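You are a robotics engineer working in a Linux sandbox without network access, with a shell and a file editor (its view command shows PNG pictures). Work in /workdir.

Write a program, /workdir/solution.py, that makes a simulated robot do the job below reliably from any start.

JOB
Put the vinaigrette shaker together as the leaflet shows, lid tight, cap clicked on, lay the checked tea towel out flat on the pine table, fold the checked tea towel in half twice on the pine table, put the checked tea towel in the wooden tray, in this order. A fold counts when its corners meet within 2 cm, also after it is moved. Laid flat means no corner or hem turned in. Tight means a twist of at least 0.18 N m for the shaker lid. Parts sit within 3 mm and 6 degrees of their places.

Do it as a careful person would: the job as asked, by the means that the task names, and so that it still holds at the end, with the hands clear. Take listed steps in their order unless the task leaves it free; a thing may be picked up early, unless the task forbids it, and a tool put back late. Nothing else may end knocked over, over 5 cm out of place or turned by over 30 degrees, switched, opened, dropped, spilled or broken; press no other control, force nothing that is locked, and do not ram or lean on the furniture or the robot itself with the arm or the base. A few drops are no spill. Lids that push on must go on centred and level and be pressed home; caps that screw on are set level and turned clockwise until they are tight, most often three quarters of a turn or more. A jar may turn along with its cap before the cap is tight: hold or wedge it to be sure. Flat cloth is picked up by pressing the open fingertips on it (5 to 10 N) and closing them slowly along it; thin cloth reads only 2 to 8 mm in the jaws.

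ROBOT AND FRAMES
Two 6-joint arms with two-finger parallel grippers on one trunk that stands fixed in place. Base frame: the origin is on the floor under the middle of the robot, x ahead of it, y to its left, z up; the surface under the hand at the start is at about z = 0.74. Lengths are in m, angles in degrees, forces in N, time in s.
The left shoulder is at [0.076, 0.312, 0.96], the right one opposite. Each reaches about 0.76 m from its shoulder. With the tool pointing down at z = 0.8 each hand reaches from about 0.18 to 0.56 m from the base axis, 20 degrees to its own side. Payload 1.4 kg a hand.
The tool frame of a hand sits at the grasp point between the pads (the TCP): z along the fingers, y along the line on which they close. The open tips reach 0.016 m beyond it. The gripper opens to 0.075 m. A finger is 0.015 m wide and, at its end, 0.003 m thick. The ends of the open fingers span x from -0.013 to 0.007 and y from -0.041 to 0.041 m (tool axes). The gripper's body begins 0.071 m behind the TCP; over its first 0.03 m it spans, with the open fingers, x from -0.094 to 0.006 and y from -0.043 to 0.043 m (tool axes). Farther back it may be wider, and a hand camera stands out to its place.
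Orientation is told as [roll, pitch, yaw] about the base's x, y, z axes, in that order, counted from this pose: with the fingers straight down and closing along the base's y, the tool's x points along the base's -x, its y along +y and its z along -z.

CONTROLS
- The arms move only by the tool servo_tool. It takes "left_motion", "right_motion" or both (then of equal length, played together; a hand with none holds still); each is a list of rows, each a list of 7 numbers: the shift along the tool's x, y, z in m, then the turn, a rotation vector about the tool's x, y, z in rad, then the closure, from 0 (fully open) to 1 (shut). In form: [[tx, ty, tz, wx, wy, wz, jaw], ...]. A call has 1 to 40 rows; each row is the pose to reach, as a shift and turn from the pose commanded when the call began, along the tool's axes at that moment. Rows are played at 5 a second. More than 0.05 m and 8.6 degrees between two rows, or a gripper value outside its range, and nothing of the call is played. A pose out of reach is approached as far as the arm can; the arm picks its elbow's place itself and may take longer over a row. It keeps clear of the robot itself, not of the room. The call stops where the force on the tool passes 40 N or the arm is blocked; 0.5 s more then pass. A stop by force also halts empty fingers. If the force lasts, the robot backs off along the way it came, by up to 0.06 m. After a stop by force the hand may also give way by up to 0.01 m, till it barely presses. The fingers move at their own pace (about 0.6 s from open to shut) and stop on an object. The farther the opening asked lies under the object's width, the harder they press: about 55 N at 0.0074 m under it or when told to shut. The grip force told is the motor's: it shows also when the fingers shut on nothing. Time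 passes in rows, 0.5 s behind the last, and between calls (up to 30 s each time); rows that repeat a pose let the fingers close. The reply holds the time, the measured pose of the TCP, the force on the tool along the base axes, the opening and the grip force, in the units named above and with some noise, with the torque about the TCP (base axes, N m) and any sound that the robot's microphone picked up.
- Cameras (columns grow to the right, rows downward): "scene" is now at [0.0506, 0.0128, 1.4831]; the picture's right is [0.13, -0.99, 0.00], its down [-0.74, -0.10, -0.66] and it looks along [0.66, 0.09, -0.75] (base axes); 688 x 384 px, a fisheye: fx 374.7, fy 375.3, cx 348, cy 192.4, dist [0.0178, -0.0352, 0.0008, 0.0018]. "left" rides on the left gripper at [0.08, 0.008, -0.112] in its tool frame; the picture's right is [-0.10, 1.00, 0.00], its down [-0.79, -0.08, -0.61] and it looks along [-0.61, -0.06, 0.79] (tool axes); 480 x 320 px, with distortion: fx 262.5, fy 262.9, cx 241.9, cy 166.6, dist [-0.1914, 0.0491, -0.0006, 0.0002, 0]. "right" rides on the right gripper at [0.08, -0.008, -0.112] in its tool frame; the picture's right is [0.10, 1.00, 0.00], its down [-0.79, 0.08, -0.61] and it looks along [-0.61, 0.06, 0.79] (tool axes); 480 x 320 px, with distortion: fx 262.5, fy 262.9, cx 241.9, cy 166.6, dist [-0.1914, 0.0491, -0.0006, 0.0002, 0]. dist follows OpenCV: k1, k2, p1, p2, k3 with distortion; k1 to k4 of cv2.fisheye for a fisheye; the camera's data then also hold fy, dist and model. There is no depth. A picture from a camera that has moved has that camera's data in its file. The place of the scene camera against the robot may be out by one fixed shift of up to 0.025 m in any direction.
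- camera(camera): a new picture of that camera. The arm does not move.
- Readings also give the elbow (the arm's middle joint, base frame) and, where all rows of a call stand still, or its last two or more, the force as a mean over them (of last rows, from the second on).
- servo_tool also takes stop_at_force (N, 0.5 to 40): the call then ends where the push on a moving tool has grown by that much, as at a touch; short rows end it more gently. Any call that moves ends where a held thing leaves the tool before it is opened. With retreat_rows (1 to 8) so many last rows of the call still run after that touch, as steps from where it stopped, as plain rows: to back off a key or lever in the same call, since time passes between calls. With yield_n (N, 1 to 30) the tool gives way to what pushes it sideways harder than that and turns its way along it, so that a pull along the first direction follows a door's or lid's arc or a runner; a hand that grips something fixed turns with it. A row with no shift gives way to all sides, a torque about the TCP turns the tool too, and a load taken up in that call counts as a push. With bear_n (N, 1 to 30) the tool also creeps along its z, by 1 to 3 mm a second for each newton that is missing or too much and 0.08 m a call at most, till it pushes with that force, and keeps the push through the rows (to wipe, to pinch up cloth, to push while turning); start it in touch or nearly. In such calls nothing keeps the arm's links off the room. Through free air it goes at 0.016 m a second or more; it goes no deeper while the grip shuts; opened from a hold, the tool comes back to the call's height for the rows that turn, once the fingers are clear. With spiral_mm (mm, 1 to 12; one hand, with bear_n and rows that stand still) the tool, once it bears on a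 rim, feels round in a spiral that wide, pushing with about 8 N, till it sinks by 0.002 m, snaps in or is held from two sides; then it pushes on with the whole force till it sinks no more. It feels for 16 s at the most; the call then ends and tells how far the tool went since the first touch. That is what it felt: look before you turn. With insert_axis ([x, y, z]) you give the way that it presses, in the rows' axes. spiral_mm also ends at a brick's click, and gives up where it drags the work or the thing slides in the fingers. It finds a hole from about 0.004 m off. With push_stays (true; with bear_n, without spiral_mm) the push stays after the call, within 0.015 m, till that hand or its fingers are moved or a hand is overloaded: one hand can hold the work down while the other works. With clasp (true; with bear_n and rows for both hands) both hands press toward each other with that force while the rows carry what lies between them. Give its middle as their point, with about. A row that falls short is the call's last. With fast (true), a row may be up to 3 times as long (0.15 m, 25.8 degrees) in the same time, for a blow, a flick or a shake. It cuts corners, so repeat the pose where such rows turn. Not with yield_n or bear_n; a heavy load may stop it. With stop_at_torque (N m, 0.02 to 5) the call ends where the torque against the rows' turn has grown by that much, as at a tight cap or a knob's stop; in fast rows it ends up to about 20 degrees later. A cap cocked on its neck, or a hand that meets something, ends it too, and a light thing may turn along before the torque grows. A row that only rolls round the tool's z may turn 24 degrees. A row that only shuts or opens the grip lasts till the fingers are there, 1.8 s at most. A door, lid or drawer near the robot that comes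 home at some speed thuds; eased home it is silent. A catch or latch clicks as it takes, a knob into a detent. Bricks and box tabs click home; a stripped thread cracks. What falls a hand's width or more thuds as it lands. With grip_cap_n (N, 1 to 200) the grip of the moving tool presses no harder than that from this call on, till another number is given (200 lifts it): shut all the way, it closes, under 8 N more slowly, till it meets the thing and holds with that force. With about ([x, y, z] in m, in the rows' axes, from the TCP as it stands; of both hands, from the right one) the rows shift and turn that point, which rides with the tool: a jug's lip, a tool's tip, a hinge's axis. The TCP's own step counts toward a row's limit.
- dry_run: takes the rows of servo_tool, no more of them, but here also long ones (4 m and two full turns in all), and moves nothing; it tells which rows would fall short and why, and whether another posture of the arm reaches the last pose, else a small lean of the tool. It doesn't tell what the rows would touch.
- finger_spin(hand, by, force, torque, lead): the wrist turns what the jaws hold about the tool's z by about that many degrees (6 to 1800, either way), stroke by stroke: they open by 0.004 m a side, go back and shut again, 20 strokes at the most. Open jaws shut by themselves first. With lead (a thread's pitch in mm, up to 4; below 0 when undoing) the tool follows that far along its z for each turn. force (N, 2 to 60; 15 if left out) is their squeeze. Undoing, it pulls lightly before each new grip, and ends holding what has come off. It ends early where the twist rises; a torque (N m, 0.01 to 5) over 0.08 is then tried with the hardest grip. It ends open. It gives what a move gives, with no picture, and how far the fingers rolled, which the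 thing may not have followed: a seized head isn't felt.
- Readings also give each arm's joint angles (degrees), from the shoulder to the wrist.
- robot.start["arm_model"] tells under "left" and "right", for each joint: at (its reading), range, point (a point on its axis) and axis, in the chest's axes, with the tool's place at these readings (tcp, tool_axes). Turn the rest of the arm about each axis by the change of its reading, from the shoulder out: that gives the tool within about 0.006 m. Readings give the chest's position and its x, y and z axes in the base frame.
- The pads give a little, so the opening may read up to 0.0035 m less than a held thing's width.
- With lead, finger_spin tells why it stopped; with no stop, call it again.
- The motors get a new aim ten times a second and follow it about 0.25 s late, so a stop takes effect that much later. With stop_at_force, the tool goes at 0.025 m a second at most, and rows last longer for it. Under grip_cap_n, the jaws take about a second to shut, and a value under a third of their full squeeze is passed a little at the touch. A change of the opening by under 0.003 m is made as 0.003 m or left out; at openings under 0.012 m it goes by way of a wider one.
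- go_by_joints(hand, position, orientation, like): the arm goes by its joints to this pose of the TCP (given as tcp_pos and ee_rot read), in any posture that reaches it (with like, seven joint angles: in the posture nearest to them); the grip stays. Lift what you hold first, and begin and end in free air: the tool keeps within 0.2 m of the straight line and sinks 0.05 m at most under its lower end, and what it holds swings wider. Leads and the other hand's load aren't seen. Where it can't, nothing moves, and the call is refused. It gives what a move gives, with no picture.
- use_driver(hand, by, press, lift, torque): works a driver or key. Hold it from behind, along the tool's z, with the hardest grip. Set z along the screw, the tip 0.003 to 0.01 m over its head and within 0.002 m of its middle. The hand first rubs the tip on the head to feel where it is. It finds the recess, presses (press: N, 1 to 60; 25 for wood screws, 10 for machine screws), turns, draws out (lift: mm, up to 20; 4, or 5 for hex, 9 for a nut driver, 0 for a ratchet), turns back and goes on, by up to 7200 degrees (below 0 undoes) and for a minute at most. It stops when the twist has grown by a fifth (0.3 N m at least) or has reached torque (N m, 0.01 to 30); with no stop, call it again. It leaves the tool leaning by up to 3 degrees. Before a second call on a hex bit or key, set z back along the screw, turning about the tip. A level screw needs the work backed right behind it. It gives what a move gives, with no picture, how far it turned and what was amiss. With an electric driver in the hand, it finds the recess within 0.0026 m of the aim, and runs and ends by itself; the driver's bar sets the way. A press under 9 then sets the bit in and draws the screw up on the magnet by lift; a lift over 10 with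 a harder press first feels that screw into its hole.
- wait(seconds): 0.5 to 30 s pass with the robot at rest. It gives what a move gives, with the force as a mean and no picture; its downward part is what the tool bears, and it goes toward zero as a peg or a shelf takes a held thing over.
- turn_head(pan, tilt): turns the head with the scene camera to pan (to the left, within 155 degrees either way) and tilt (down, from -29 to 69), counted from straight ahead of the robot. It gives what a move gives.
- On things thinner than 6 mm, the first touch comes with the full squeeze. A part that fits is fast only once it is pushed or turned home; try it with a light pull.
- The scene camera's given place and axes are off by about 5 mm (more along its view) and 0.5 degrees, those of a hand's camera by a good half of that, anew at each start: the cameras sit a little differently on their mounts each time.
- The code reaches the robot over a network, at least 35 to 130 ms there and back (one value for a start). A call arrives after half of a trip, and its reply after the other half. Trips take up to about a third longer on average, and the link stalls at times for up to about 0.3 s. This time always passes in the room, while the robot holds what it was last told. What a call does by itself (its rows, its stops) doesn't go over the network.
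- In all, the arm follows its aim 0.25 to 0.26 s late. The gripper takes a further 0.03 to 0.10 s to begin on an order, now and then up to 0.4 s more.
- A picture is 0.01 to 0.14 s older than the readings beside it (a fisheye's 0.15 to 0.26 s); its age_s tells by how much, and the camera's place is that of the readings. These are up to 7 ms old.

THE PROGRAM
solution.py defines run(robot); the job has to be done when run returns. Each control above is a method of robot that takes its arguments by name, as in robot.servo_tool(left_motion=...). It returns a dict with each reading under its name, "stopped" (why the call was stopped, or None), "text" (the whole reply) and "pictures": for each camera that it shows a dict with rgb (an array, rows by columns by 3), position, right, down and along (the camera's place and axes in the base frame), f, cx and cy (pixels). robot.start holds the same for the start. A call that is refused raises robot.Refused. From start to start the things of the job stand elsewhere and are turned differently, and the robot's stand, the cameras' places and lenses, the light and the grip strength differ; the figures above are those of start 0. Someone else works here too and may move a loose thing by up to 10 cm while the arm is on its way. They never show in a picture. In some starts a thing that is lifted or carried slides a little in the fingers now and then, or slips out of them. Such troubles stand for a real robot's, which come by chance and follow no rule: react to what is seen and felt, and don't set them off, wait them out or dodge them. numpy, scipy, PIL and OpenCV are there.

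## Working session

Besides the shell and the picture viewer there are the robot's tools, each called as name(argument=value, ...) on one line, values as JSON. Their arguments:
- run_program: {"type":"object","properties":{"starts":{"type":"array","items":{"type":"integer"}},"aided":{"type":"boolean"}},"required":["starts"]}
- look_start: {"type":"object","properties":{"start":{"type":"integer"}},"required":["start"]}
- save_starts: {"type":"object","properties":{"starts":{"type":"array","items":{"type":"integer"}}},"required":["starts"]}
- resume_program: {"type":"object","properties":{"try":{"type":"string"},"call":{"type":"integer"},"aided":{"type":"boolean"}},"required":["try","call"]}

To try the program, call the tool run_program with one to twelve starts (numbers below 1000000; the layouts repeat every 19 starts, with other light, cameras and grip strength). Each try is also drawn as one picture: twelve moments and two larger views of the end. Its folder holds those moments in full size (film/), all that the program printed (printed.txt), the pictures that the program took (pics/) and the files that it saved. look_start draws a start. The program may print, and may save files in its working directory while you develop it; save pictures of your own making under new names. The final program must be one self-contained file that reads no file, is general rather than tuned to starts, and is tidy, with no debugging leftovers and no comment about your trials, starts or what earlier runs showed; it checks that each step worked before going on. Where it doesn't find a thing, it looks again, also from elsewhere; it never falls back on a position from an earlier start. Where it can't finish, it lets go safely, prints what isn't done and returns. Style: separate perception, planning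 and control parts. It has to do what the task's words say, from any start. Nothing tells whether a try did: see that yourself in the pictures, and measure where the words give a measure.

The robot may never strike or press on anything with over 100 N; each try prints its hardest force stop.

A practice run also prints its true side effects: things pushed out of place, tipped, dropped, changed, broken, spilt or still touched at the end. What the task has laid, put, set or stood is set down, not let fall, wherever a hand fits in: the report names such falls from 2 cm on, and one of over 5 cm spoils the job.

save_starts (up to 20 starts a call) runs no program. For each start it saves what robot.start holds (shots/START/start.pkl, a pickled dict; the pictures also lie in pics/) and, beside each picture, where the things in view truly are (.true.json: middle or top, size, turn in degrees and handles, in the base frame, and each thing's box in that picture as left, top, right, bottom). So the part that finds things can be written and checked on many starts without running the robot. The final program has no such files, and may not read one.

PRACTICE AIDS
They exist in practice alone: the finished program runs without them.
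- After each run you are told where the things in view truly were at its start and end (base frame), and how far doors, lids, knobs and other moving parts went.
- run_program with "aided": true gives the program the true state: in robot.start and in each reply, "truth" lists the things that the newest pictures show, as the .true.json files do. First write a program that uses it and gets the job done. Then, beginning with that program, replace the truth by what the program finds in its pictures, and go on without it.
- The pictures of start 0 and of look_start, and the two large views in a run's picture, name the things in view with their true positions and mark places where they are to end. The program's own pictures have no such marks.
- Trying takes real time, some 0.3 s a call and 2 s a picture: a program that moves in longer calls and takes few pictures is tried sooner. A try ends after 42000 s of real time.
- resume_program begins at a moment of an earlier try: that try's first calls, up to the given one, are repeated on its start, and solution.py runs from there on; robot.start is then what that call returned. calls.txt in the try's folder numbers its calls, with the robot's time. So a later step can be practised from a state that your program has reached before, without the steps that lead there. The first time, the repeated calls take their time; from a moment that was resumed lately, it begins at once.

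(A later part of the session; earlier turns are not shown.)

```bash
cd /workdir/dev; python3 - <<'E'
from ed import *
f='32_cloth_planning.py'
cut(f,'def end_of_long_hem(','def plan_landing(','''def third_corner(cloth, held, least):
    """The corner that lies on top when the towel is doubled between two hands at {arm: point}.

    Returns the arm that a short hem joins to it, and the corner; None if fewer than `least` checks run to it.
    """
    options = []
    for corner, (arm, other) in itertools.product(cloth.corners, itertools.permutations(held)):
        if abs(corner.angle - 92) < 23 and 0.39 < norm(corner.tip - held[other]) < 0.48 and 0.2 < norm(corner.tip - held[arm]) < 0.36:
            run = len(cloth.run_to(corner).points) * (0.6 + 0.4 * corner.sound)
            trace("third", arm.name, round(corner.angle), corner.sound, run, near_truth(corner.tip, 0.03))  #DBG
            options.append((-run if run >= least else math.inf, (arm, corner)))
    return best(options)


''')
cut(f,'def plan_ridge(','def plan_view(','''@dataclass
class Ridge:
    """Where a hand gathers a sheet along its edge: at a spot counted from the middle, and `inset` in from there at the
    bearing `inward` from the sheet's axis. The fingers point `pitch` degrees, give or take `leeway`, into the cloth."""
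    spot: np.ndarray
    inward: float
    inset: float = 0.012
    pitch: float = 0
    leeway: float = 22


def plan_ridge(arm, point, inward, room, gap, pitch, leeway):
    """A pose that gathers the cloth along a hem, with the fingers pointing about `pitch` into the cloth; or None."""
    poses = [(lean * side, tips_at(footing(room.layout, point), tool_axes(inward + 90 - 90 * side, lean)))
             for side in (1, -1) for lean in range(-42, 43, 3)]
    return best((((lean - pitch) / leeway) ** 2 + 0.5 * awkwardness(arm, pose, room, gap, sink=PRESS_DEPTH), pose) for lean, pose in poses)


def plan_stroke(arms, arm, corner, room, gap):
    """The poses of fingertips that start on the cloth and turn a raised corner outward and down; or None."""
    yaws = [(abs(turn) / 45, arm.outward(corner.tip) + turn) for turn in range(-90, 91, 15)]
    for last in (0.01, 0.018):
        if pose := plan_pinch(arms, arm, corner.tip + corner.inward * last, yaws, room, gap):
            arc = (0.06, 0), (0.058, 0.005), (0.046, 0.006), (0.037, 0.014), (0.025, 0.018), (last + 0.005, 0.014), (last, 0.007), (last, 0)
            return [pose.shifted(corner.inward * (inside - last) + UP * height) for inside, height in arc]
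    return None


''')
sub(f,'''def plan_pinch(''','''def footing(layout, point):
    """The point on the table, or on the board where that lies."""
    return at_height(point, TABLE + BOARD_HEIGHT * (layout.board.distance(point) < 0.008))


def plan_pinch(''')
sub(f,'at_height(point, TABLE + BOARD_HEIGHT * (room.layout.board.distance(point) < gap / 3))','footing(room.layout, point)')
f='26_cloth.py'
sub(f,'''    def shows(self, points):''','''    def run_to(self, corner):
        """The unbroken run of checks that ends at a corner."""
        return Weave(self.checks, corner.tip + corner.inward * 0.035, bearing(corner.inward) + 45)

    def shows(self, points):''')
sub(f,'''    def raggedness(self):''','''    def corner(self, along, across):
        """The corner that lies to these sides, 1 or -1, of the middle."""
        return Corner(self.at(*self.size / 2 * (along, across)), -heading(self.yaw + bearing((along, across))), 90, True)

    def sides(self):
        """How long the shorter of the two sides along each axis is."""
        tips = np.array([[self.corner(along, across).tip for across in (-1, 1)] for along in (-1, 1)])
        return vec(*(norm(np.diff(tips, axis=axis)).min() for axis in (0, 1)))

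    def raggedness(self):''')
f='60_towel.py'
sub(f,'''    EMPTY = 0.0008
''','''    EMPTY = 0.0008
    RIDGE_GAP, RIDGE_FORCE = 0.056, 9
''')
sub(f,'''    def check_grips(self):''','''    def take_ridges(self, sheet, ridges):
        """Pinches {arm: Ridge}, after a close look at each place."""
        gap, inwards = self.RIDGE_GAP, {arm: sheet.yaw + ridge.inward for arm, ridge in ridges.items()}
        points = {arm: sheet.at(*ridge.spot) + heading(inwards[arm]) * ridge.inset for arm, ridge in ridges.items()}
        poses = {arm: plan_ridge(arm, points[arm], inwards[arm], self.room, gap, ridge.pitch, ridge.leeway)
                 for arm, ridge in ridges.items()}
        if None in poses.values():
            raise Trouble("the towel's edge is out of reach")
        for holder, (arm, pose) in itertools.product(self.grips, poses.items()):
            self.rig.straight({holder: giving_way(self.rig.arms, holder, arm, [pose, overhead(arm, pose, pose.p[2] + 0.065)])}, pace=0.012)
        self.hover(poses)
        for arm, ridge in ridges.items():
            cloth, inward = self.glance(arm, points[arm]), heading(inwards[arm])
            seen = sheet.seen_again(ridge.spot, cloth)
            beyond = None if seen is None else cloth.edge_offset(seen, heading(inwards[arm] + 90), -inward, (-0.02, 0.02), 0.03)
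            trace("ridge", arm.name, None if seen is None else mm(seen - sheet.at(*ridge.spot)), beyond and mm(beyond))  #DBG
            if seen is None:
                raise Trouble("the towel is not where it was")
            poses[arm] = poses[arm].shifted(seen + inward * (ridge.inset - (beyond or 0)) - points[arm])
        sags = self.press_on(poses, gap, self.RIDGE_FORCE, 0.0015)
        self.level(poses, gap)
        self.pinch(inwards, sags)

    def smooth_out(self, goals, gap):
        """Opens the pressing fingers while the hands go to {arm: Pose}, which flattens the ridges that they had pinched up."""
        self.work_jaws(goals, gap, rows=8)
        self.rig.relax(*goals)
        self.release(*goals, gap=gap)

    def check_grips(self):''')
cut(f,'    def open_out(self, cloth):',None,'''    def open_out(self, cloth):
        """From any heap: hangs the towel by a corner and takes the lowest one too, so that a third one shows.

        If the two are opposite corners, one hand changes over to the third and the towel is laid out.
        """
        left, right = self.rig.arms
        first = next((corner for corner in first_corners(cloth) if self.corner_pose(right, corner, False)), None)
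        if first is None:
            raise Trouble("the towel is out of reach")
        self.take_corners({right: first}, False if first.sound else None)
        self.take_corners({left: self.trail()}, False)
        for side, least in ((self.AWAY, 12), (self.BACK, 5)):
            third = third_corner(self.show(side), {arm: fingertips(arm) for arm in self.rig.arms}, least)
            if self.span() < 0.5:
                break
            if third:
                self.put_down(third[0])
                self.take_corners(dict([third]), side == self.BACK)
                return self.lay_out(-side, self.CORNERS, 0.02)
        self.put_down(left, right)

    def hem(self, cloth, side):
        """The corners, by hand, at the ends of a long hem; None unless both are sound."""
        corners = {arm: cloth.corner_toward(heading(self.place.yaw + arm.side * (90 - 45 * side))) for arm in self.rig.arms}
        if not all(corner and corner.sound for corner in corners.values()) or len(cloth.top.points) < 35:
            return None
        length = norm(np.subtract(*(cloth.top.spot(corner.tip) for corner in corners.values())))
        across = corners[self.rig.left].tip - corners[self.rig.right].tip
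        trace("hem", side, mm(length), mm(norm(across)), round(bearing(across)), [(round(c.angle), near_truth(c.tip)) for c in corners.values()])  #DBG
        return corners if 12 * CHECK < length < 13.2 * CHECK and abs(bearing(across) - 90) < 30 else None

    def lay_out(self, side, hold, doubt=0.008):
        """Hangs the towel from the held hem and lays it out.

        The hands part as they open, so that no finger pushes slack into a hem.
        """
        arms, trailing, drop = self.rig.arms, -hold.slant * side, self.place.size[0] - hold.inset
        *way, end = [(side * (self.place.size[0] / 2 - hold.inset + ahead), height) for ahead, height in laying(drop, 0.03, doubt)]
        span = self.stretch((way[0][0] + 0.05 * side, drop + 0.02), trailing)
        self.abreast(way[:1], span, trailing, self.PULL, hold=5)
        spy("hang")  #DBG
        ends = {arm: plan_landing(arms, arm, self.station(arm, *end, span, trailing), self.room) for arm in arms}
        self.carry({arm: [replace(self.station(arm, *station, span, trailing), lean=ends[arm].lean) for station in way[1:]] + [ends[arm]]
                    for arm in arms}, 0.016, push=self.pull(self.PULL))
        spy("landed")  #DBG
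        self.press({arm: arm.target.raised(-end[1]) for arm in arms}, 7)
        self.smooth_out({arm: arm.target.shifted(heading(self.place.yaw + arm.side * (90 - side * (90 - hold.slant))) * hold.gap / 2)
                         for arm in arms}, hold.gap)

    def lay_again(self, cloth, sheet, side):
        """Takes a long hem, by choice the one on this side, and lays the towel out anew. Returns which, or 0 if none shows."""
        for each in (side, -side):
            corners = self.hem(cloth, each)
            if sheet and not (corners and self.ASTRIDE):
                self.take_ridges(sheet, {arm: Ridge((sheet.size / 2 - (0, 0.072)) * (each, arm.side), 90 + 90 * each) for arm in self.rig.arms})
                trace("pass", each, "ridges")  #DBG
                self.lay_out(each, self.RIDGES)
                return each
            if corners:
                self.take_corners(corners, each == self.AWAY)
                trace("pass", each, "astride")  #DBG
                self.lay_out(each, self.CORNERS)
                return each
        return 0

    def pat_corners(self, sheet):
        """Turns any raised corner down. The fingers stay off the cloth on their way, as they would drag it along."""
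        for side in (self.BACK, self.AWAY):
            strokes = {arm: stroke for arm in self.rig.arms
                       if (stroke := plan_stroke(self.rig.arms, arm, sheet.corner(side, arm.side), self.room, 0.008))}
            if strokes:
                self.rig.follow({arm: [overhead(arm, stroke[0], 0.86), stroke[0].raised(0.02)] for arm, stroke in strokes.items()}, gap=0.008)
                sags = self.press({arm: stroke[0] for arm, stroke in strokes.items()}, 5)
                self.rig.follow({arm: [pose.raised(sags[arm]) for pose in stroke[1:-1]] for arm, stroke in strokes.items()}, pace=0.008)
                self.press({arm: stroke[-1] for arm, stroke in strokes.items()}, 5)
                self.rig.straight({arm: arm.target.raised(0.02) for arm in strokes}, pace=0.012, hold=0)
                self.rig.straight({arm: overhead(arm, stroke[0], 0.86) for arm, stroke in strokes.items()}, hold=0)
            trace("patted", side, [arm.name for arm in strokes])  #DBG

    def open_sheet(self, cloth):
        """The towel as a Sheet if most of it lies open with a long hem toward the robot, or else None."""
        if len(cloth.top.points) < 60:
            return None
        sheet = Sheet(cloth, self.place.yaw)
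        trace("flat?", len(sheet.weave.points), mm(sheet.size), mm(sheet.sides()), mm(sheet.raggedness()), [int(c.sound) for c in cloth.corners], round(sheet.yaw), mm(sheet.at(-sheet.size[0] / 2, 0)[0]), *sides())  #DBG
        return sheet if 0.28 < sheet.size[0] < 0.39 and sheet.size[1] > 0.42 and abs(sheet.yaw) < 25 else None

    def lies_well(self, sheet):
        """Whether the sheet has its full size and lies within reach for folding."""
        return ((sheet.size > (0.345, 0.485)).all() and (sheet.sides() > (0.335, 0.475)).all()
                and -0.012 < sheet.at(-sheet.size[0] / 2, 0)[0] - NEAREST_HEM < 0.03 and abs(sheet.yaw) < 12)

    def spread(self, rounds=30):
        """Lays the towel out till it lies flat, and returns it as a Sheet."""
        side, passes, patted = self.BACK, 0, False
        for count in range(rounds):
            cloth = self.survey()
            trace("laid", count, towel_truth()); mark(f"laid{count}", self)  #DBG
            sheet = self.open_sheet(cloth)
            ready = sheet is not None and self.lies_well(sheet)
            if ready and patted and sheet.raggedness() < 0.014:
                return sheet
            patted = ready and not patted
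            try:
                if patted:
                    self.pat_corners(sheet)
                elif passes < 5 and (side := self.lay_again(cloth, sheet, -side)):
                    passes += 1
                else:
                    side, passes = self.BACK, 0
                    self.open_out(cloth)
                park(self.rig)
            except Trouble as trouble:
                print(f"While laying the towel out: {trouble}.")
                trace("TROUBLE", trouble)  #DBG
                side, passes = -side, passes + 1
                self.free_hands()


class Folder(ClothHandler):
    """Halves the towel by lifting it along its middle, so that both halves hang, and laying it down again."""

    def lay_doubled(self, drop, crease, way, back, drag, wipe):
        """Lifts the held middle till both halves hang, and lays them out along `way` with the crease ending at a place.

        At the end the fingers point `back` degrees backward, and so wipe the crease over as they leave it.
        """
        arms, along = self.rig.arms, heading(way)
        starts = {arm: station_of(arm) for arm in arms}
        across = at_height(starts[arms[0]].point - starts[arms[1]].point, 0)
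        span, stations = norm(across) + 0.004, laying(drop, drag)
        for height, pace in ((0.03, 0.008), (stations[0][1], 0.02)):
            self.carry({arm: [replace(start, point=at_height(start.point, TABLE + height + self.grips[arm].sag) + unit(across) * arm.side * 0.002)]
                        for arm, start in starts.items()}, pace, hold=0, push={arm: unit(across) * arm.side * 4 for arm in arms})
        outward = {arm: heading(way + 90 * arm.side) for arm in arms}
        ways = {arm: [self.grips[arm].station(vec(crease, TABLE + height) + outward[arm] * span / 2 + along * ahead,
                                              way - 90 * arm.side, -along * back * max(1 - height / drop, 0))
                      for ahead, height in stations] for arm in arms}
        pull = {arm: outward[arm] * 4 for arm in arms}
        self.carry({arm: ways[arm][:1] for arm in arms}, 0.02, hold=5, push=pull)
        spy("hanging"); trace("hangs", *uv(way))  #DBG
        self.carry({arm: ways[arm][1:] for arm in arms}, 0.012, push=pull)
        self.rig.relax(*arms)
        spy("down", arms[1]); trace("down", *uv(way))  #DBG
        if wipe:
            self.grips.clear()
            self.work_jaws({arm: arm.target for arm in arms}, 0.02, rows=4)
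            self.carry({arm: [replace(station_of(arm), point=station_of(arm).point + along * wipe)] for arm in arms}, 0.012)
        self.release(*arms, gap=0.02 if wipe else 0.045)
        park(self.rig)

    def fold_across(self, sheet, back=35, drag=0.04, wipe=0.05):
        """Brings the short hems together. They end on the right."""
        for arm in self.rig.arms:
            self.take_ridges(sheet, {arm: Ridge(sheet.size / 2 * (-arm.side, 0), 90 - 90 * arm.side)})
        mark("held1", self)  #DBG
        self.lay_doubled(sheet.half(1) - self.RIDGE_GAP / 2, vec(0.41, min(lane(self.layout)[1] - 0.06, 0.06)), 80, back, drag, wipe)

    def fold_again(self, sheet, inset=0.011, pitch=27, back=22, drag=0.03, wipe=0.05):
        """Halves the first crease. The right hand takes the two hems, pointing under the upper one."""
        self.take_ridges(sheet, {self.rig.right: Ridge(sheet.size / 2 * (0, -1), 90, inset, pitch, 6),
                                 self.rig.left: Ridge(sheet.size / 2 * (0, 1), -90, 0.016, 10)})
        mark("held2", self)  #DBG
        self.lay_doubled(sheet.half(0) - self.RIDGE_GAP / 2, vec(0.47, np.clip(np.mean(lane(self.layout)) - 0.05, -0.18, -0.06)), -35, back, drag, wipe)


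class Stower(ClothHandler):
    """Moves the folded towel into the tray without letting it hang."""

    def turn_to_tray(self, sheet):
        """Presses on the towel and slides it to lie beside the tray, square to it. The sheet's axis runs to its crease."""
        right, tray = self.rig.right, self.layout.tray
        start, end = sheet.at(0, 0), tray.at(0, TRAY_SIZE[1] / 2 + 0.06 + sheet.half(0))
        turn = wrap(tray.yaw - 90 - sheet.yaw)
        poses = [tips_at(start + (end - start) * share, tool_axes(sheet.yaw + 90 + turn * share)) for share in np.linspace(0, 1, 9)]
        self.hover({right: poses[0]})
        sag = self.press_on({right: poses[0]}, WIDEST, 6, 0.005)[right]
        self.level([right], WIDEST)
        tilt = poses[0].R.T @ right.target.R
        self.rig.follow({right: [Pose(pose.p + UP * sag, pose.R @ tilt) for pose in poses[1:]]}, pace=0.012, push={right: -UP * 6})
        trace("slid", right.force)  #DBG
        self.rig.relax(right)
        self.release(right, gap=WIDEST)
        park(self.rig, right)

    def draw_in(self, sheet, lift=0.05, inset=0.018, flatten=True):
        """Takes the towel by the middle of its crease and draws it low over the tray's wall."""
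        right, tray, wall = self.rig.right, self.layout.tray, TRAY_SIZE[1] / 2
        self.take_ridges(sheet, {right: Ridge(sheet.size / 2 * (1, 0), 180, inset, 10)})
        spy("pinched", right); trace("pinch3", *uv(sheet.yaw))  #DBG
        way = [(wall + 0.04, 0.7 * lift), (wall, lift), (0.05, lift), (0, 0.8 * lift), (inset + 0.014 - wall, 0.018)]
        self.carry({right: [self.grips[right].station(tray.at(0.005, across, TABLE + height), tray.yaw + 90) for across, height in way]}, 0.012)
        spy("in"); trace("in", *uv(sheet.yaw))  #DBG
        if flatten:
            self.press({right: right.target.raised(-0.01)}, 7)
            self.smooth_out({right: right.target}, self.RIDGE_GAP)
        else:
            self.release(right)
        park(self.rig, right)
''')
sub(f,'''class Spreader(ClothHandler):''','''@dataclass
class Hold:
    """How the hands hold a long hem: the angle of their ridges to it, how far in from it, and how much they gathered."""
    slant: float
    inset: float
    gap: float


class Spreader(ClothHandler):''')
sub(f,'''    INSET, PULL = 0.02, 3
''','''    INSET, PULL = 0.02, 3
    CORNERS, RIDGES = Hold(45, 0.032, 0.046), Hold(90, 0.012, ClothHandler.RIDGE_GAP)
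    ASTRIDE = False
''')
E
cat > y2.py <<'E'
class OutOfTime(BaseException): pass
BUDGET=[1250]; CYC=[0]; _mark=mark
def now(): return next((c[2]['time'] for c in LOG['calls'][::-1] if 'time' in c[2]),0)
def mark(name,job):
    _mark('abcdefghijklmnop'[CYC[0]]+name,job)
    if name.startswith('laid'):
        job.ASTRIDE=RNG.random()<0.45
        if now()>BUDGET[0] and TRUTH['checked tea towel']['lies_open']<0.94 or now()>BUDGET[0]+150: raise OutOfTime
RNG=np.random.default_rng(1)
def pick(*a): return a[RNG.integers(len(a))]
def looks(job,tip,inward):
    for way in (-UP,unit(inward*0.8-UP)):
        with contextlib.suppress(Trouble): job.close_look(tip,way)
    park(job.rig)
def brief(way): return str(uv(way)[1:]).replace(',','').replace("'",'')
def F1(job,S,**o):
    job.fold_across(S,**o); S=Sheet(job.survey(),0); trace('fold1',*o.values(),mm(S.size),brief(S.yaw),level=0); mark('fold1',job); return S
def F2(job,S,gap=0.056,force=9,**o):
    job.RIDGE_GAP,job.RIDGE_FORCE=gap,force; job.fold_again(S,**o); S=Sheet(job.survey(),-35); trace('fold2',gap,force,*o.values(),mm(S.size),brief(S.yaw),level=0); mark('fold2',job)
    c=S.corner(-1,-1); looks(job,c.tip+c.inward*0.02,c.inward); return S
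def ST(job,S,**o):
    for k in range(3):
        job.turn_to_tray(S); S=Sheet(job.survey(),job.layout.tray.yaw-90+15); trace('turned',mm(S.size),round(wrap(S.yaw+90-job.layout.tray.yaw)),brief(S.yaw))
        if abs(wrap(S.yaw+90-job.layout.tray.yaw))<7: break
    mark('turned',job); job.draw_in(S,**o); job.survey(); trace('stowed',*o.values(),brief(S.yaw),level=0); mark('stowed',job)
    looks(job,job.layout.tray.at(-0.105,0.07),heading(job.layout.tray.yaw-45))
def cycle(job):
    S=job.spread(); mark('flat',job); trace('flat',round(now()),mm(C()[:,2]-TABLE),*sides()[1:6:2],level=0)
    S=F1(other(job,Folder),S,back=pick(25,40),drag=pick(0.02,0.05))
    S=F2(other(job,Folder),S,gap=pick(0.056,0.07),force=pick(9,16),**pick(dict(inset=0.011,pitch=27),dict(inset=0.018,pitch=9)),wipe=pick(0,0.05))
    ST(other(job,Stower),S,flatten=pick(True,False))
def towels(job):
    with contextlib.suppress(OutOfTime):
        for CYC[0] in range(12):
            try: cycle(job)
            except Trouble as t:
                trace('TROUBLE',str(t)[:60],traceback.extract_tb(t.__traceback__)[3].name,level=0)
                job.grips={a:Grip(station_of(a),0,0) for a in job.rig.arms if a.gap<0.004}; job.free_hands()
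def body(robot):
    global RNG
    RNG=np.random.default_rng(int(robot.start['pictures']['scene']['rgb'].sum()))
    rig=Rig(robot); layout,views=calibrate(rig); job=ShakerJob(rig,layout,views); arm=rig.left
    for kind in sorted(job.parts,key=lambda k:not k.tall):
        if kind in job.parts and plan_spread(layout).distance(job.parts[kind].middle)<0.03+0.07*kind.tall:
            try:
                part=job.upright(kind); job.pick(kind,plan_grasp(arm,part,job.room(kind))); job.put(standing(kind,plan_stand(arm,job.room())))
            except Trouble as t: trace('clearing',t); job.free_hands()
    park(rig); PARTS[0]=job.parts; trace('cleared',now()); towels(Spreader(rig,layout,job.parts.values()))
E
for b in 'S=job.open_sheet(job.survey()); print(job.lies_well(S),S.sides()); job.pat_corners(S); park(rig)' 'c=job.survey(); S=job.open_sheet(c); job.stretch=lambda st,tr:(job.abreast([st],job.span(),tr),job.span())[1]
for job.ASTRIDE in (0,1):
  for s in (1,-1): print(job.lay_again(c,S,s),rig.rows); park(rig)' 'S=Sheet(job.survey(),0); F1(other(job,Folder),S,back=40,drag=0.05)'; do python3 dry.py y2.py Spreader "$b" 105_start123:flat 2>&1 | tail -12; done
```

```text
True [0.353 0.494]
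rows 132
  close right [ 0.241 -0.225  0.763] 0.003
  close right [ 0.241 -0.225  0.763] 0.003
  close right [ 0.241 -0.225  0.763] 0.003
  close right [ 0.241 -0.225  0.763] 0.003
  close right [ 0.241 -0.225  0.763] 0.003
  close right [ 0.241 -0.225  0.763] 0.003
  close right [ 0.241 -0.225  0.763] 0.003
  close right [ 0.241 -0.225  0.769] 0.002
  close right [ 0.241 -0.225  0.777] 0.002
  close right [ 0.241 -0.225  0.788] 0.003
-1 745
rows 767
[0] fold1 40 0.05 [364, 502] ([[-4 -485] [0 0] [350 15] [349 -480]] z [3 8 1 1] max 612)
rows 285
```

```bash
cd /workdir/dev; python3 - <<'E'
from ed import *
f='60_towel.py'
sub(f,'''        ends = {arm: plan_landing(arms, arm, self.station(arm, *end, span, trailing), self.room) for arm in arms}''','''        parting = {arm: heading(self.place.yaw + arm.side * (90 - side * (90 - hold.slant))) * hold.gap / 2 for arm in arms}
        ends = {arm: plan_landing(arms, arm, self.station(arm, *end, span, trailing), parting[arm], self.room) for arm in arms}''')
sub(f,'''        self.smooth_out({arm: arm.target.shifted(heading(self.place.yaw + arm.side * (90 - side * (90 - hold.slant))) * hold.gap / 2)
                         for arm in arms}, hold.gap)''','''        self.smooth_out({arm: arm.target.shifted(parting[arm]) for arm in arms}, hold.gap)''')
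f='32_cloth_planning.py'
cut(f,'def plan_landing(','    if pose is None','''def plan_landing(arms, arm, station, onward, room):
    """The station, leant so that both fingertips stand level on the table and can go on by a shift."""
    pose = plan_pinch(arms, arm, station.point + onward, [(abs(turn) / 8, station.yaw + turn) for turn in (0, 15, -15, 30, -30)], room, 0.05)
''')
sub('/workdir/dev/fake.py',"if c<0.008: print('  close',a.name,P.p,round(c,3))","if c<0.005: print('  close',a.name,P.p,round(c,3)); break")
E
for b in 'S=job.open_sheet(job.survey()); job.pat_corners(S); print([l for l in LOG["lines"] if "patted" in l])' 'c=job.survey(); S=job.open_sheet(c); job.stretch=lambda st,tr:(job.abreast([st],job.span()-0.045,tr),job.span())[1]
for job.ASTRIDE in (0,1):
  for s in (1,-1): print(job.lay_again(c,S,s),rig.rows,[l[3:] for l in LOG["lines"] if "carry" in l][-2:]); park(rig)'; do for r in 105_start123:flat 105_start117:laid2; do python3 dry.py y2.py Spreader "$b" $r 2>&1 | tail -22|cut -c1-230; done; done
```

```text
["[0] patted -1 ['left', 'right']", "[0] patted 1 ['left', 'right']"]
rows 112
  close right [ 0.267 -0.335  0.769] 0.004
  close right [ 0.267 -0.335  0.782] 0.003
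["[0] patted -1 ['left', 'right']", "[0] patted 1 ['left', 'right']"]
rows 121
1 177 [' carry 0.226 [(34, 34, -2, 0), (26, 26, -2, 0)]', ' carry 0.147 [(31, 19, -2, 0), (24, 19, -2, 0)]']
-1 367 [' carry 0.196 [(50, 50, -2, 0), (49, 49, -2, 0)]', ' carry 0.146 [(48, 27, -2, 0), (47, 27, -2, 0)]']
1 553 [' carry 0.3 [(36, 36, 43, 0), (29, 29, -47, 0)]', ' carry 0.212 [(35, 18, 43, 0), (27, 10, -47, 0)]']
-1 747 [' carry 0.206 [(43, 43, -47, 0), (43, 43, 43, 0)]', ' carry 0.052 [(45, 27, -47, 0), (43, 27, 43, 0)]']
rows 767
1 178 [' carry 0.216 [(24, 24, 0, 0), (38, 38, 0, 0)]', ' carry 0.14 [(26, 26, 0, 0), (35, 19, 0, 0)]']
-1 372 [' carry 0.194 [(51, 51, 0, 0), (47, 47, 0, 0)]', ' carry 0.137 [(50, 27, 0, 0), (45, 27, 0, 0)]']
1 563 [' carry 0.283 [(23, 23, 45, 0), (35, 35, -44, 0)]', ' carry 0.157 [(33, 33, 45, 0), (34, 18, -45, 0)]']
  close right [ 0.278 -0.326  0.784] 0.001
  close right [ 0.278 -0.326  0.775] 0.002
  close right [ 0.278 -0.326  0.762] 0.005
  close right [ 0.278 -0.326  0.762] 0.005
-1 759 [' carry 0.204 [(45, 45, -45, 0), (41, 41, 45, 0)]', ' carry 0.054 [(48, 27, -60, 0), (40, 26, 45, 0)]']
rows 781
```

```bash
cd /workdir/dev; python3 - <<'E'
import pickle,glob
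for r in sorted(glob.glob('/workdir/runs/09[89]*')+glob.glob('/workdir/runs/10[012]*')):
    try: print(r[-11:],{k:v[0] for k,v in pickle.load(open(r+'/log.pkl','rb'))['states'].items()})
    except Exception as e: print(r,e)
E
python3 dry.py y2.py Folder 'S=Sheet(job.survey(),0); print(S.size); F2(job,S,gap=0.07,force=16,inset=0.018,pitch=9,wipe=0.05);F2(job,S,wipe=0.05); print([l[3:] for l in LOG["lines"] if "carry" in l])' 099:fold1 2>&1 | tail; python3 dry.py y2.py Stower 'S=Sheet(job.survey(),-35); print(S.size,S.yaw); ST(job,S,flatten=True)' 101:fold2 2>&1 | tail
```

```text
098_start62 {'held1': 431, 'fold1': 447}
099_start62 {'fold1': 447}
100_start62 {'held2': 480, 'fold2': 496}
101_start62 {'held2': 464, 'fold2': 478}
102_start62 {'turned': 492}
[0.365 0.256]
[0] fold2 0.07 16 0.018 9 0.05 [365, 256] ([[-356 18] [-351 4] [0 0] [-9 17]] z [9 7 13 4] max 356)
[0] fold2 0.056 9 0.05 [365, 256] ([[-356 18] [-351 4] [0 0] [-9 17]] z [9 7 13 4] max 356)
[' carry 0.048 [(9, 9, -100, 0), (9, 9, 80, 0)]', ' carry 0.052 [(11, 11, -100, 0), (12, 12, 80, 0)]', ' carry 0.036 [(12, 12, -125, 0), (12, 12, 55, 0)]', ' carry 0.036 [(14, 14, -125, 0), (20, 20, 55, 0)]', ' carry 0.065 [(24, 24, -125, 0), (19, 19, 55, 0)]', ' carry 0.098 [(9, 9, -100, 0), (27, 27, 80, 0)]', ' carry 0.101 [(12, 12, -100, 0), (30, 30, 80, 0)]', ' carry 0.081 [(10, 9, -125, 0), (29, 26, 55, 0)]', ' carry 0.082 [(14, 14, -125, 0), (33, 33, 55, 0)]', ' carry 0.104 [(24, 24, -125, 0), (33, 33, 55, 0)]']
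rows 520
[0.19  0.261] -35.93764707735387
[0] stowed True ([[0 0] [19 18] [7 -8] [-13 11]] z [10 6 1 2] max 33)
rows 487
```

```bash
cd /workdir/dev; python3 build.py y2.py; df -h /workdir | tail -1
```

```text
/dev/vda        252G  3.8G   78G   5% /
```

run_program(starts=[133,134,135,137,139,140,142,145,146,147,149,150], aided=true)

```text
start 133: the program ran to its end; ended at 1391 s after 590 calls; force stops 0; side effects: none; picture: runs/108_start133/film.png
truly, at the start (base frame, m): vinaigrette shaker middle [0.379, 0.209, 0.807], turned 16.0 degrees; strainer insert middle [0.478, 0.251, 0.754], turned 120.0 degrees; shaker lid middle [0.338, 0.304, 0.766], turned -9.0 degrees; spout cap middle [0.278, 0.161, 0.753], turned -159.0 degrees; checked tea towel middle [0.366, -0.056, 0.764], its own corners [[0.399, -0.111, 0.741], [0.241, -0.029, 0.741], [0.31, -0.112, 0.751], [0.552, -0.01, 0.741]], 16% lying open; pine table top [0.535, -0.1, 0.74], turned -90.0 degrees; linen tray top [0.347, -0.467, 0.745], turned -91.0 degrees; prep board middle [0.355, 0.25, 0.743], turned -92.0 degrees; wooden tray middle [0.347, -0.467, 0.755], turned -91.0 degrees
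truly, at the end (base frame, m): vinaigrette shaker middle [0.374, 0.447, 0.8], turned 55.0 degrees; strainer insert middle [0.478, 0.248, 0.747], turned 128.0 degrees; shaker lid middle [0.328, 0.322, 0.766], turned -16.0 degrees; spout cap middle [0.283, 0.455, 0.748], turned 58.0 degrees; checked tea towel middle [0.496, -0.039, 0.749], its own corners [[0.302, -0.219, 0.742], [0.52, 0.154, 0.741], [0.476, 0.117, 0.741], [0.565, -0.301, 0.754]], 51% lying open; pine table top [0.535, -0.1, 0.74], turned -90.0 degrees; linen tray top [0.347, -0.474, 0.745], turned -90.0 degrees; wooden tray middle [0.347, -0.474, 0.755], turned -90.0 degrees; prep board middle [0.339, 0.267, 0.743], turned -100.0 degrees
real 3929 calls 590

start 134: the program ran to its end; ended at 1364 s after 589 calls; force stops 0; side effects: none; picture: runs/108_start134/film.png
truly, at the start (base frame, m): vinaigrette shaker middle [0.393, 0.081, 0.8], turned 98.0 degrees; strainer insert middle [0.446, 0.343, 0.754], turned -79.0 degrees; shaker lid middle [0.354, 0.296, 0.766], turned 171.0 degrees; spout cap middle [0.211, 0.14, 0.748], turned 157.0 degrees; checked tea towel middle [0.355, -0.118, 0.766], its own corners [[0.364, -0.182, 0.741], [0.237, -0.065, 0.741], [0.257, -0.157, 0.745], [0.544, -0.13, 0.741]], 17% lying open; pine table top [0.535, -0.1, 0.74], turned -90.0 degrees; linen tray top [0.325, -0.437, 0.745], turned -100.0 degrees; prep board middle [0.402, 0.265, 0.743], turned -97.0 degrees; wooden tray middle [0.325, -0.437, 0.755], turned -100.0 degrees
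truly, at the end (base frame, m): vinaigrette shaker middle [0.362, 0.452, 0.8], turned 153.0 degrees; strainer insert middle [0.461, 0.362, 0.754], turned -85.0 degrees; shaker lid middle [0.365, 0.327, 0.766], turned 165.0 degrees; checked tea towel middle [0.416, -0.043, 0.742], its own corners [[0.212, -0.254, 0.741], [0.277, 0.219, 0.741], [0.525, 0.165, 0.749], [0.553, -0.305, 0.753]], 92% lying open; pine table top [0.535, -0.1, 0.74], turned -90.0 degrees; linen tray top [0.325, -0.445, 0.745], turned -98.0 degrees; wooden tray middle [0.325, -0.445, 0.755], turned -98.0 degrees; prep board middle [0.412, 0.293, 0.743], turned -104.0 degrees
[201] flat 438 [2, 1, 5, 1] [481, 339, 492, 351] [608, 584] 0.98
[240] fold1 40 0.02 [362, 251] ([[0 0] [7 7] [356 5] [353 -2]] z [18 11 1 1] max 357)
[270] fold2 0.07 16 0.018 9 0.05 [188, 253] ([[0 0] [0 6] [-13 18] [14 3]] z [15 11 1 1] max 31)
[311] stowed True ([[9 -8] [0 0] [-12 13] [14 -2]] z [12 17 7 6] max 30)
real 3947 calls 589

start 135: the program ran to its end; ended at 1391 s after 592 calls; force stops 1, the hardest at 48 N; side effects: none; picture: runs/108_start135/film.png
truly, at the start (base frame, m): vinaigrette shaker middle [0.562, 0.237, 0.768], turned 83.0 degrees; strainer insert middle [0.364, 0.342, 0.754], turned 13.0 degrees; shaker lid middle [0.264, 0.346, 0.766], turned -23.0 degrees; spout cap middle [0.333, 0.216, 0.755], turned -74.0 degrees; checked tea towel middle [0.435, -0.066, 0.766], its own corners [[0.465, -0.124, 0.741], [0.314, -0.036, 0.741], [0.35, -0.122, 0.741], [0.614, -0.011, 0.741]], 16% lying open; pine table top [0.535, -0.05, 0.74], turned -90.0 degrees; linen tray top [0.325, -0.364, 0.745], turned -98.0 degrees; prep board middle [0.36, 0.299, 0.743],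 turned -93.0 degrees; wooden tray middle [0.325, -0.364, 0.755], turned -98.0 degrees
truly, at the end (base frame, m): vinaigrette shaker middle [0.333, 0.5, 0.8], turned 78.0 degrees; strainer insert middle [0.364, 0.342, 0.754], turned 13.0 degrees; shaker lid middle [0.247, 0.381, 0.764], turned -43.0 degrees; spout cap middle [0.453, 0.449, 0.748], turned -40.0 degrees; checked tea towel middle [0.446, -0.054, 0.745], its own corners [[0.2, -0.033, 0.741], [0.553, 0.197, 0.76], [0.373, -0.048, 0.75], [0.338, -0.173, 0.742]], 53% lying open; pine table top [0.535, -0.05, 0.74], turned -90.0 degrees; linen tray top [0.325, -0.364, 0.745], turned -98.0 degrees; wooden tray middle [0.325, -0.364, 0.755], turned -98.0 degrees; prep board middle [0.36, 0.299, 0.743], turned -93.0 degrees
While laying the towel out: the towel is not where it was.
While laying the towel out: the towel's edge is out of reach.
While laying the towel out: the towel is not where it was.
[393] flat 904 [5, 1, 12, 1] [493, 351, 493, 350] [609, 601] 0.99
[431] fold1 40 0.05 [362, 248] ([[0 0] [-16 17] [-352 20] [-352 8]] z [6 1 1 1] max 352)
[461] fold2 0.07 9 0.018 9 0 [196, 255] ([[-3 -18] [0 0] [-50 9] [-20 -12]] z [2 9 1 5] max 55)
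[523] stowed False ([[-15 -10] [0 0] [-40 16] [-15 -10]] z [6 15 6 12] max 44)
While laying the towel out: the arm was stopped: stopped in row 2 (left hand): the force on the tool passed its limit at 48 N (the readings are from after the stop); the commanded pose is now the measured one.
real 3403 calls 592

start 137: the program ran to its end; ended at 1442 s after 647 calls; force stops 0; side effects: none; picture: runs/108_start137/film.png
truly, at the start (base frame, m): vinaigrette shaker middle [0.57, 0.222, 0.767], turned 89.0 degrees; strainer insert middle [0.386, 0.317, 0.754], turned -179.0 degrees; shaker lid middle [0.357, 0.236, 0.766], turned 172.0 degrees; spout cap middle [0.298, 0.166, 0.755], turned 30.0 degrees; checked tea towel middle [0.369, -0.174, 0.766], its own corners [[0.394, -0.236, 0.741], [0.241, -0.13, 0.741], [0.279, -0.227, 0.749], [0.556, -0.156, 0.741]], 17% lying open; pine table top [0.535, -0.1, 0.74], turned -90.0 degrees; linen tray top [0.345, -0.468, 0.745], turned -90.0 degrees; prep board middle [0.355, 0.25, 0.743], turned -90.0 degrees; wooden tray middle [0.345, -0.468, 0.755], turned -90.0 degrees
truly, at the end (base frame, m): vinaigrette shaker middle [0.375, 0.449, 0.8], turned 179.0 degrees; strainer insert middle [0.405, 0.342, 0.754], turned 172.0 degrees; shaker lid middle [0.365, 0.266, 0.766], turned 163.0 degrees; spout cap middle [0.282, 0.453, 0.748], turned -145.0 degrees; checked tea towel middle [0.335, -0.463, 0.751], its own corners [[0.235, -0.37, 0.746], [0.235, -0.367, 0.747], [0.231, -0.357, 0.749], [0.243, -0.385, 0.766]], 26% lying open; pine table top [0.535, -0.1, 0.74], turned -90.0 degrees; linen tray top [0.345, -0.468, 0.745], turned -90.0 degrees; wooden tray middle [0.345, -0.468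, 0.755], turned -90.0 degrees; prep board middle [0.367, 0.282, 0.743], turned -99.0 degrees
While laying the towel out: the towel is not where it was.
While laying the towel out: the towel is not where it was.
[517] flat 1148 [11, 1, 1, 13] [479, 349, 485, 334] [604, 578] 0.95
[555] fold1 25 0.05 [366, 252] ([[342 -8] [341 -9] [-12 -5] [0 0]] z [14 5 1 19] max 354)
[584] fold2 0.07 16 0.011 27 0 [191, 254] ([[-5 -4] [-9 -3] [-18 -7] [0 0]] z [1 1 1 22] max 28)
[640] stowed True ([[-16 -6] [-19 -6] [-29 -8] [0 0]] z [6 7 9 26] max 35)
real 3313 calls 647

start 139: the program ran to its end; ended at 1310 s after 537 calls; force stops 0; side effects: none; picture: runs/108_start139/film.png
truly, at the start (base frame, m): vinaigrette shaker middle [0.508, 0.12, 0.767], turned 39.0 degrees; strainer insert middle [0.455, 0.32, 0.754], turned -33.0 degrees; shaker lid middle [0.29, 0.324, 0.766], turned -97.0 degrees; spout cap middle [0.221, 0.067, 0.748], turned 73.0 degrees; checked tea towel middle [0.35, -0.117, 0.767], its own corners [[0.371, -0.176, 0.741], [0.233, -0.066, 0.741], [0.272, -0.164, 0.75], [0.537, -0.089, 0.741]], 16% lying open; pine table top [0.535, -0.1, 0.74], turned -90.0 degrees; linen tray top [0.353, -0.488, 0.745], turned -108.0 degrees; prep board middle [0.346, 0.282, 0.743], turned -97.0 degrees; wooden tray middle [0.353, -0.488, 0.755], turned -108.0 degrees
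truly, at the end (base frame, m): vinaigrette shaker middle [0.379, 0.45, 0.8], turned 153.0 degrees; strainer insert middle [0.457, 0.326, 0.754], turned -34.0 degrees; shaker lid middle [0.293, 0.331, 0.766], turned -97.0 degrees; spout cap middle [0.294, 0.462, 0.748], turned 122.0 degrees; checked tea towel middle [0.521, -0.115, 0.753], its own corners [[0.429, -0.171, 0.741], [0.389, -0.162, 0.754], [0.547, 0.074, 0.745], [0.544, 0.021, 0.741]], 21% lying open; pine table top [0.535, -0.1, 0.74], turned -90.0 degrees; linen tray top [0.353, -0.488, 0.745], turned -108.0 degrees; wooden tray middle [0.353, -0.488, 0.755], turned -108.0 degrees; prep board middle [0.348, 0.289, 0.743], turned -97.0 degrees
While laying the towel out: the left hand has no hold on the towel.
While laying the towel out: the right hand has no hold on the towel.
[355] flat 847 [7, 1, 2, 9] [493, 346, 491, 351] [611, 595] 0.98
[396] fold1 40 0.02 [370, 249] ([[-365 5] [-350 -1] [0 0] [-12 0]] z [2 2 5 1] max 365)
[426] fold2 0.056 9 0.018 9 0 [193, 255] ([[-19 4] [0 0] [25 -16] [-13 -1]] z [4 7 1 4] max 48)
[487] stowed False ([[-22 -2] [0 0] [-6 -16] [-24 -4]] z [12 15 6 9] max 25)
real 3511 calls 537

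start 140: the program ran to its end; ended at 1280 s after 543 calls; force stops 0; side effects: none; picture: runs/108_start140/film.png
truly, at the start (base frame, m): vinaigrette shaker middle [0.412, 0.199, 0.807], turned 68.0 degrees; strainer insert middle [0.397, 0.331, 0.754], turned -109.0 degrees; shaker lid middle [0.308, 0.271, 0.766], turned 86.0 degrees; spout cap middle [0.28, 0.192, 0.753], turned -58.0 degrees; checked tea towel middle [0.34, -0.112, 0.767], its own corners [[0.363, -0.172, 0.741], [0.219, -0.064, 0.741], [0.258, -0.163, 0.745], [0.501, -0.062, 0.741]], 16% lying open; pine table top [0.535, -0.1, 0.74], turned -90.0 degrees; linen tray top [0.331, -0.417, 0.745], turned -102.0 degrees; prep board middle [0.312, 0.282, 0.743], turned -100.0 degrees; wooden tray middle [0.331, -0.417, 0.755], turned -102.0 degrees
truly, at the end (base frame, m): vinaigrette shaker middle [0.335, 0.448, 0.8], turned 108.0 degrees; strainer insert middle [0.408, 0.359, 0.754], turned -107.0 degrees; shaker lid middle [0.321, 0.298, 0.766], turned 88.0 degrees; spout cap middle [0.454, 0.45, 0.748], turned 62.0 degrees; checked tea towel middle [0.371, -0.027, 0.745], its own corners [[0.241, -0.226, 0.741], [0.285, 0.219, 0.77], [0.501, 0.154, 0.741], [0.482, -0.211, 0.741]], 71% lying open; pine table top [0.535, -0.1, 0.74], turned -90.0 degrees; linen tray top [0.331, -0.417, 0.745], turned -102.0 degrees; wooden tray middle [0.331, -0.417, 0.755], turned -102.0 degrees; prep board middle [0.327, 0.312, 0.743], turned -97.0 degrees
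While laying the towel out: the towel is not where it was.
While laying the towel out: the towel does not come taut between the hands.
real 3382 calls 543

start 142: the program ran to its end; ended at 1417 s after 651 calls; force stops 0; side effects: none; picture: runs/108_start142/film.png
truly, at the start (base frame, m): vinaigrette shaker middle [0.513, 0.185, 0.8], turned -138.0 degrees; strainer insert middle [0.443, 0.354, 0.754], turned 168.0 degrees; shaker lid middle [0.257, 0.418, 0.765], turned -116.0 degrees; spout cap middle [0.306, 0.14, 0.748], turned -28.0 degrees; checked tea towel middle [0.383, -0.037, 0.763], its own corners [[0.408, -0.098, 0.741], [0.269, 0.015, 0.741], [0.307, -0.087, 0.75], [0.577, -0.024, 0.741]], 17% lying open; pine table top [0.535, 0.0, 0.74], turned -90.0 degrees; linen tray top [0.328, -0.369, 0.745], turned -92.0 degrees; prep board middle [0.355, 0.339, 0.743], turned -97.0 degrees; wooden tray middle [0.328, -0.369, 0.755], turned -92.0 degrees
truly, at the end (base frame, m): vinaigrette shaker middle [0.326, 0.541, 0.8], turned -9.0 degrees; strainer insert middle [0.444, 0.367, 0.754], turned 162.0 degrees; shaker lid middle [0.26, 0.452, 0.765], turned -114.0 degrees; checked tea towel middle [0.417, 0.017, 0.742], its own corners [[0.229, -0.22, 0.747], [0.277, 0.254, 0.741], [0.606, 0.25, 0.752], [0.565, -0.212, 0.741]], 97% lying open; pine table top [0.535, 0.0, 0.74], turned -90.0 degrees; linen tray top [0.329, -0.371, 0.745], turned -92.0 degrees; wooden tray middle [0.329, -0.371, 0.755], turned -92.0 degrees; prep board middle [0.356, 0.362, 0.743], turned -103.0 degrees
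real 3790 calls 651

start 145: the program ran to its end; ended at 1362 s after 571 calls; force stops 0; side effects: none; picture: runs/108_start145/film.png
truly, at the start (base frame, m): vinaigrette shaker middle [0.509, 0.074, 0.767], turned -155.0 degrees; strainer insert middle [0.448, 0.303, 0.754], turned 159.0 degrees; shaker lid middle [0.282, 0.337, 0.766], turned -8.0 degrees; spout cap middle [0.346, 0.157, 0.753], turned 35.0 degrees; checked tea towel middle [0.399, -0.082, 0.766], its own corners [[0.431, -0.14, 0.741], [0.279, -0.05, 0.741], [0.314, -0.144, 0.741], [0.57, -0.023, 0.741]], 16% lying open; pine table top [0.535, -0.1, 0.74], turned -90.0 degrees; linen tray top [0.352, -0.455, 0.745], turned -83.0 degrees; prep board middle [0.36, 0.251, 0.743], turned -91.0 degrees
truly, at the end (base frame, m): vinaigrette shaker middle [0.373, 0.448, 0.8], turned -136.0 degrees; strainer insert middle [0.452, 0.31, 0.754], turned 155.0 degrees; shaker lid middle [0.288, 0.357, 0.766], turned -12.0 degrees; spout cap middle [0.288, 0.457, 0.748], turned -109.0 degrees; checked tea towel middle [0.531, -0.044, 0.753], its own corners [[0.471, -0.104, 0.745], [0.538, 0.162, 0.753], [0.458, 0.079, 0.743], [0.528, -0.307, 0.753]], 28% lying open; pine table top [0.535, -0.1, 0.74], turned -90.0 degrees; linen tray top [0.352, -0.455, 0.745], turned -83.0 degrees; wooden tray middle [0.352, -0.455, 0.755], turned -83.0 degrees; prep board middle [0.36, 0.267, 0.743], turned -97.0 degrees
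While laying the towel out: the right hand has no hold on the towel.
real 3520 calls 571

start 146: the program ran to its end; ended at 1317 s after 553 calls; force stops 0; side effects: none; picture: runs/108_start146/film.png
truly, at the start (base frame, m): vinaigrette shaker middle [0.437, 0.268, 0.807], turned -147.0 degrees; strainer insert middle [0.399, 0.439, 0.753], turned 103.0 degrees; shaker lid middle [0.306, 0.414, 0.766], turned -23.0 degrees; spout cap middle [0.327, 0.158, 0.748], turned -173.0 degrees; checked tea towel middle [0.364, -0.018, 0.769], its own corners [[0.379, -0.076, 0.741], [0.249, 0.04, 0.741], [0.273, -0.06, 0.753], [0.561, -0.004, 0.741]], 16% lying open; pine table top [0.535, 0.0, 0.74], turned -90.0 degrees; linen tray top [0.329, -0.378, 0.745], turned -81.0 degrees; prep board middle [0.355, 0.35, 0.743], turned -90.0 degrees; wooden tray middle [0.329, -0.378, 0.755], turned -81.0 degrees
truly, at the end (base frame, m): vinaigrette shaker middle [0.273, 0.541, 0.8], turned -102.0 degrees; strainer insert middle [0.406, 0.457, 0.752], turned 99.0 degrees; shaker lid middle [0.312, 0.432, 0.766], turned -27.0 degrees; spout cap middle [0.384, 0.538, 0.748], turned -110.0 degrees; checked tea towel middle [0.387, 0.002, 0.746], its own corners [[0.222, -0.132, 0.741], [0.268, 0.135, 0.743], [0.501, 0.233, 0.741], [0.445, -0.155, 0.741]], 70% lying open; pine table top [0.535, 0.0, 0.74], turned -90.0 degrees; linen tray top [0.329, -0.378, 0.745], turned -81.0 degrees; wooden tray middle [0.329, -0.378, 0.755], turned -81.0 degrees; prep board middle [0.358, 0.366, 0.743], turned -94.0 degrees
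real 3761 calls 553

start 147: the program ran to its end; ended at 1255 s after 534 calls; force stops 0; side effects: none; picture: runs/108_start147/film.png
truly, at the start (base frame, m): vinaigrette shaker middle [0.465, 0.147, 0.807], turned 35.0 degrees; strainer insert middle [0.414, 0.263, 0.754], turned -36.0 degrees; shaker lid middle [0.304, 0.223, 0.766], turned -93.0 degrees; spout cap middle [0.31, 0.013, 0.748], turned -18.0 degrees; checked tea towel middle [0.363, -0.129, 0.768], its own corners [[0.392, -0.19, 0.741], [0.242, -0.096, 0.741], [0.293, -0.183, 0.745], [0.542, -0.084, 0.741]], 16% lying open; pine table top [0.535, -0.15, 0.74], turned -90.0 degrees; linen tray top [0.32, -0.508, 0.745], turned -90.0 degrees; prep board middle [0.362, 0.185, 0.743], turned -93.0 degrees; wooden tray middle [0.32, -0.508, 0.755], turned -90.0 degrees
truly, at the end (base frame, m): vinaigrette shaker middle [0.384, 0.398, 0.8], turned 71.0 degrees; strainer insert middle [0.438, 0.283, 0.754], turned -42.0 degrees; shaker lid middle [0.325, 0.256, 0.766], turned -100.0 degrees; spout cap middle [0.471, 0.388, 0.748], turned 63.0 degrees; checked tea towel middle [0.376, -0.112, 0.746], its own corners [[0.572, 0.005, 0.761], [0.536, -0.311, 0.76], [0.22, -0.343, 0.746], [0.292, 0.019, 0.742]], 67% lying open; pine table top [0.535, -0.15, 0.74], turned -90.0 degrees; linen tray top [0.32, -0.525, 0.745], turned -89.0 degrees; wooden tray middle [0.32, -0.525, 0.755], turned -89.0 degrees; prep board middle [0.379, 0.218, 0.743], turned -101.0 degrees
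While laying the towel out: the right hand has no hold on the towel.
While laying the towel out: a pose is out of the right arm's reach.
While laying the towel out: a pose is out of the right arm's reach.
While laying the towel out: a pose is out of the right arm's reach.
real 2996 calls 534

start 149: the program ran to its end; ended at 1360 s after 571 calls; force stops 0; side effects: none; picture: runs/108_start149/film.png
truly, at the start (base frame, m): vinaigrette shaker middle [0.387, -0.028, 0.8], turned 142.0 degrees; strainer insert middle [0.367, 0.234, 0.754], turned -14.0 degrees; shaker lid middle [0.485, 0.213, 0.764], turned -16.0 degrees; spout cap middle [0.331, 0.096, 0.755], turned 177.0 degrees; checked tea towel middle [0.419, -0.219, 0.763], its own corners [[0.443, -0.276, 0.741], [0.299, -0.169, 0.741], [0.334, -0.27, 0.749], [0.609, -0.188, 0.742]], 17% lying open; pine table top [0.535, -0.2, 0.74], turned -90.0 degrees; linen tray top [0.335, -0.552, 0.745], turned -80.0 degrees; prep board middle [0.353, 0.152, 0.743], turned -91.0 degrees; wooden tray middle [0.335, -0.552, 0.755], turned -80.0 degrees; shaker leaflet middle [0.73, -0.132, 0.873], turned -107.0 degrees
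truly, at the end (base frame, m): vinaigrette shaker middle [0.434, 0.349, 0.8], turned 91.0 degrees; strainer insert middle [0.381, 0.27, 0.754], turned -28.0 degrees; shaker lid middle [0.49, 0.22, 0.764], turned -28.0 degrees; spout cap middle [0.318, 0.355, 0.748], turned -33.0 degrees; checked tea towel middle [0.332, 0.026, 0.753], its own corners [[0.384, -0.071, 0.753], [0.248, -0.035, 0.745], [0.453, 0.058, 0.741], [0.133, 0.105, 0.737]], 27% lying open; pine table top [0.535, -0.2, 0.74], turned -90.0 degrees; linen tray top [0.335, -0.552, 0.745], turned -80.0 degrees; wooden tray middle [0.335, -0.552, 0.755], turned -80.0 degrees; prep board middle [0.349, 0.196, 0.743], turned -106.0 degrees
While laying the towel out: the towel is not where it was.
While laying the towel out: the towel is not where it was.
While laying the towel out: the towel's edge is out of reach.
While laying the towel out: the towel's edge is out of reach.
While laying the towel out: the towel does not come taut between the hands.
real 3200 calls 571

start 150: the program ran to its end; ended at 1466 s after 621 calls; force stops 0; side effects: none; picture: runs/108_start150/film.png
truly, at the start (base frame, m): vinaigrette shaker middle [0.412, 0.078, 0.767], turned -9.0 degrees; strainer insert middle [0.419, 0.279, 0.754], turned 81.0 degrees; shaker lid middle [0.32, 0.309, 0.766], turned -132.0 degrees; spout cap middle [0.344, 0.199, 0.755], turned 171.0 degrees; checked tea towel middle [0.355, -0.07, 0.765], its own corners [[0.375, -0.13, 0.741], [0.243, -0.02, 0.741], [0.276, -0.127, 0.746], [0.555, -0.071, 0.741]], 18% lying open; pine table top [0.535, -0.1, 0.74], turned -90.0 degrees; linen tray top [0.349, -0.45, 0.745], turned -76.0 degrees; prep board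 middle [0.355, 0.25, 0.743], turned -90.0 degrees
truly, at the end (base frame, m): vinaigrette shaker middle [0.371, 0.451, 0.8], turned 179.0 degrees; strainer insert middle [0.414, 0.311, 0.754], turned 70.0 degrees; shaker lid middle [0.321, 0.358, 0.766], turned -142.0 degrees; spout cap middle [0.276, 0.454, 0.748], turned -50.0 degrees; checked tea towel middle [0.401, -0.08, 0.756], its own corners [[0.316, -0.025, 0.741], [0.483, -0.21, 0.742], [0.401, -0.154, 0.748], [0.352, -0.118, 0.773]], 21% lying open; pine table top [0.535, -0.1, 0.74], turned -90.0 degrees; linen tray top [0.349, -0.45, 0.745], turned -76.0 degrees; wooden tray middle [0.349, -0.45, 0.755], turned -76.0 degrees; prep board middle [0.347, 0.298, 0.743], turned -102.0 degrees
[299] flat 682 [1, 8, 8, 4] [491, 346, 488, 343] [601, 596] 0.98
[345] fold1 25 0.05 [377, 250] ([[-349 -5] [-322 15] [18 5] [0 0]] z [3 1 4 6] max 368)
[370] fold2 0.056 9 0.018 9 0 [233, 280] ([[-22 -10] [-83 67] [60 150] [0 0]] z [1 1 1 6] max 180)
[419] stowed True ([[-26 -4] [-119 79] [-44 119] [0 0]] z [6 1 1 8] max 143)
[591] flat 1381 [1, 2, 3, 1] [496, 353, 491, 340] [603, 603] 0.98
[610] TROUBLE the towel is not where it was fold_across
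real 3686 calls 621
```

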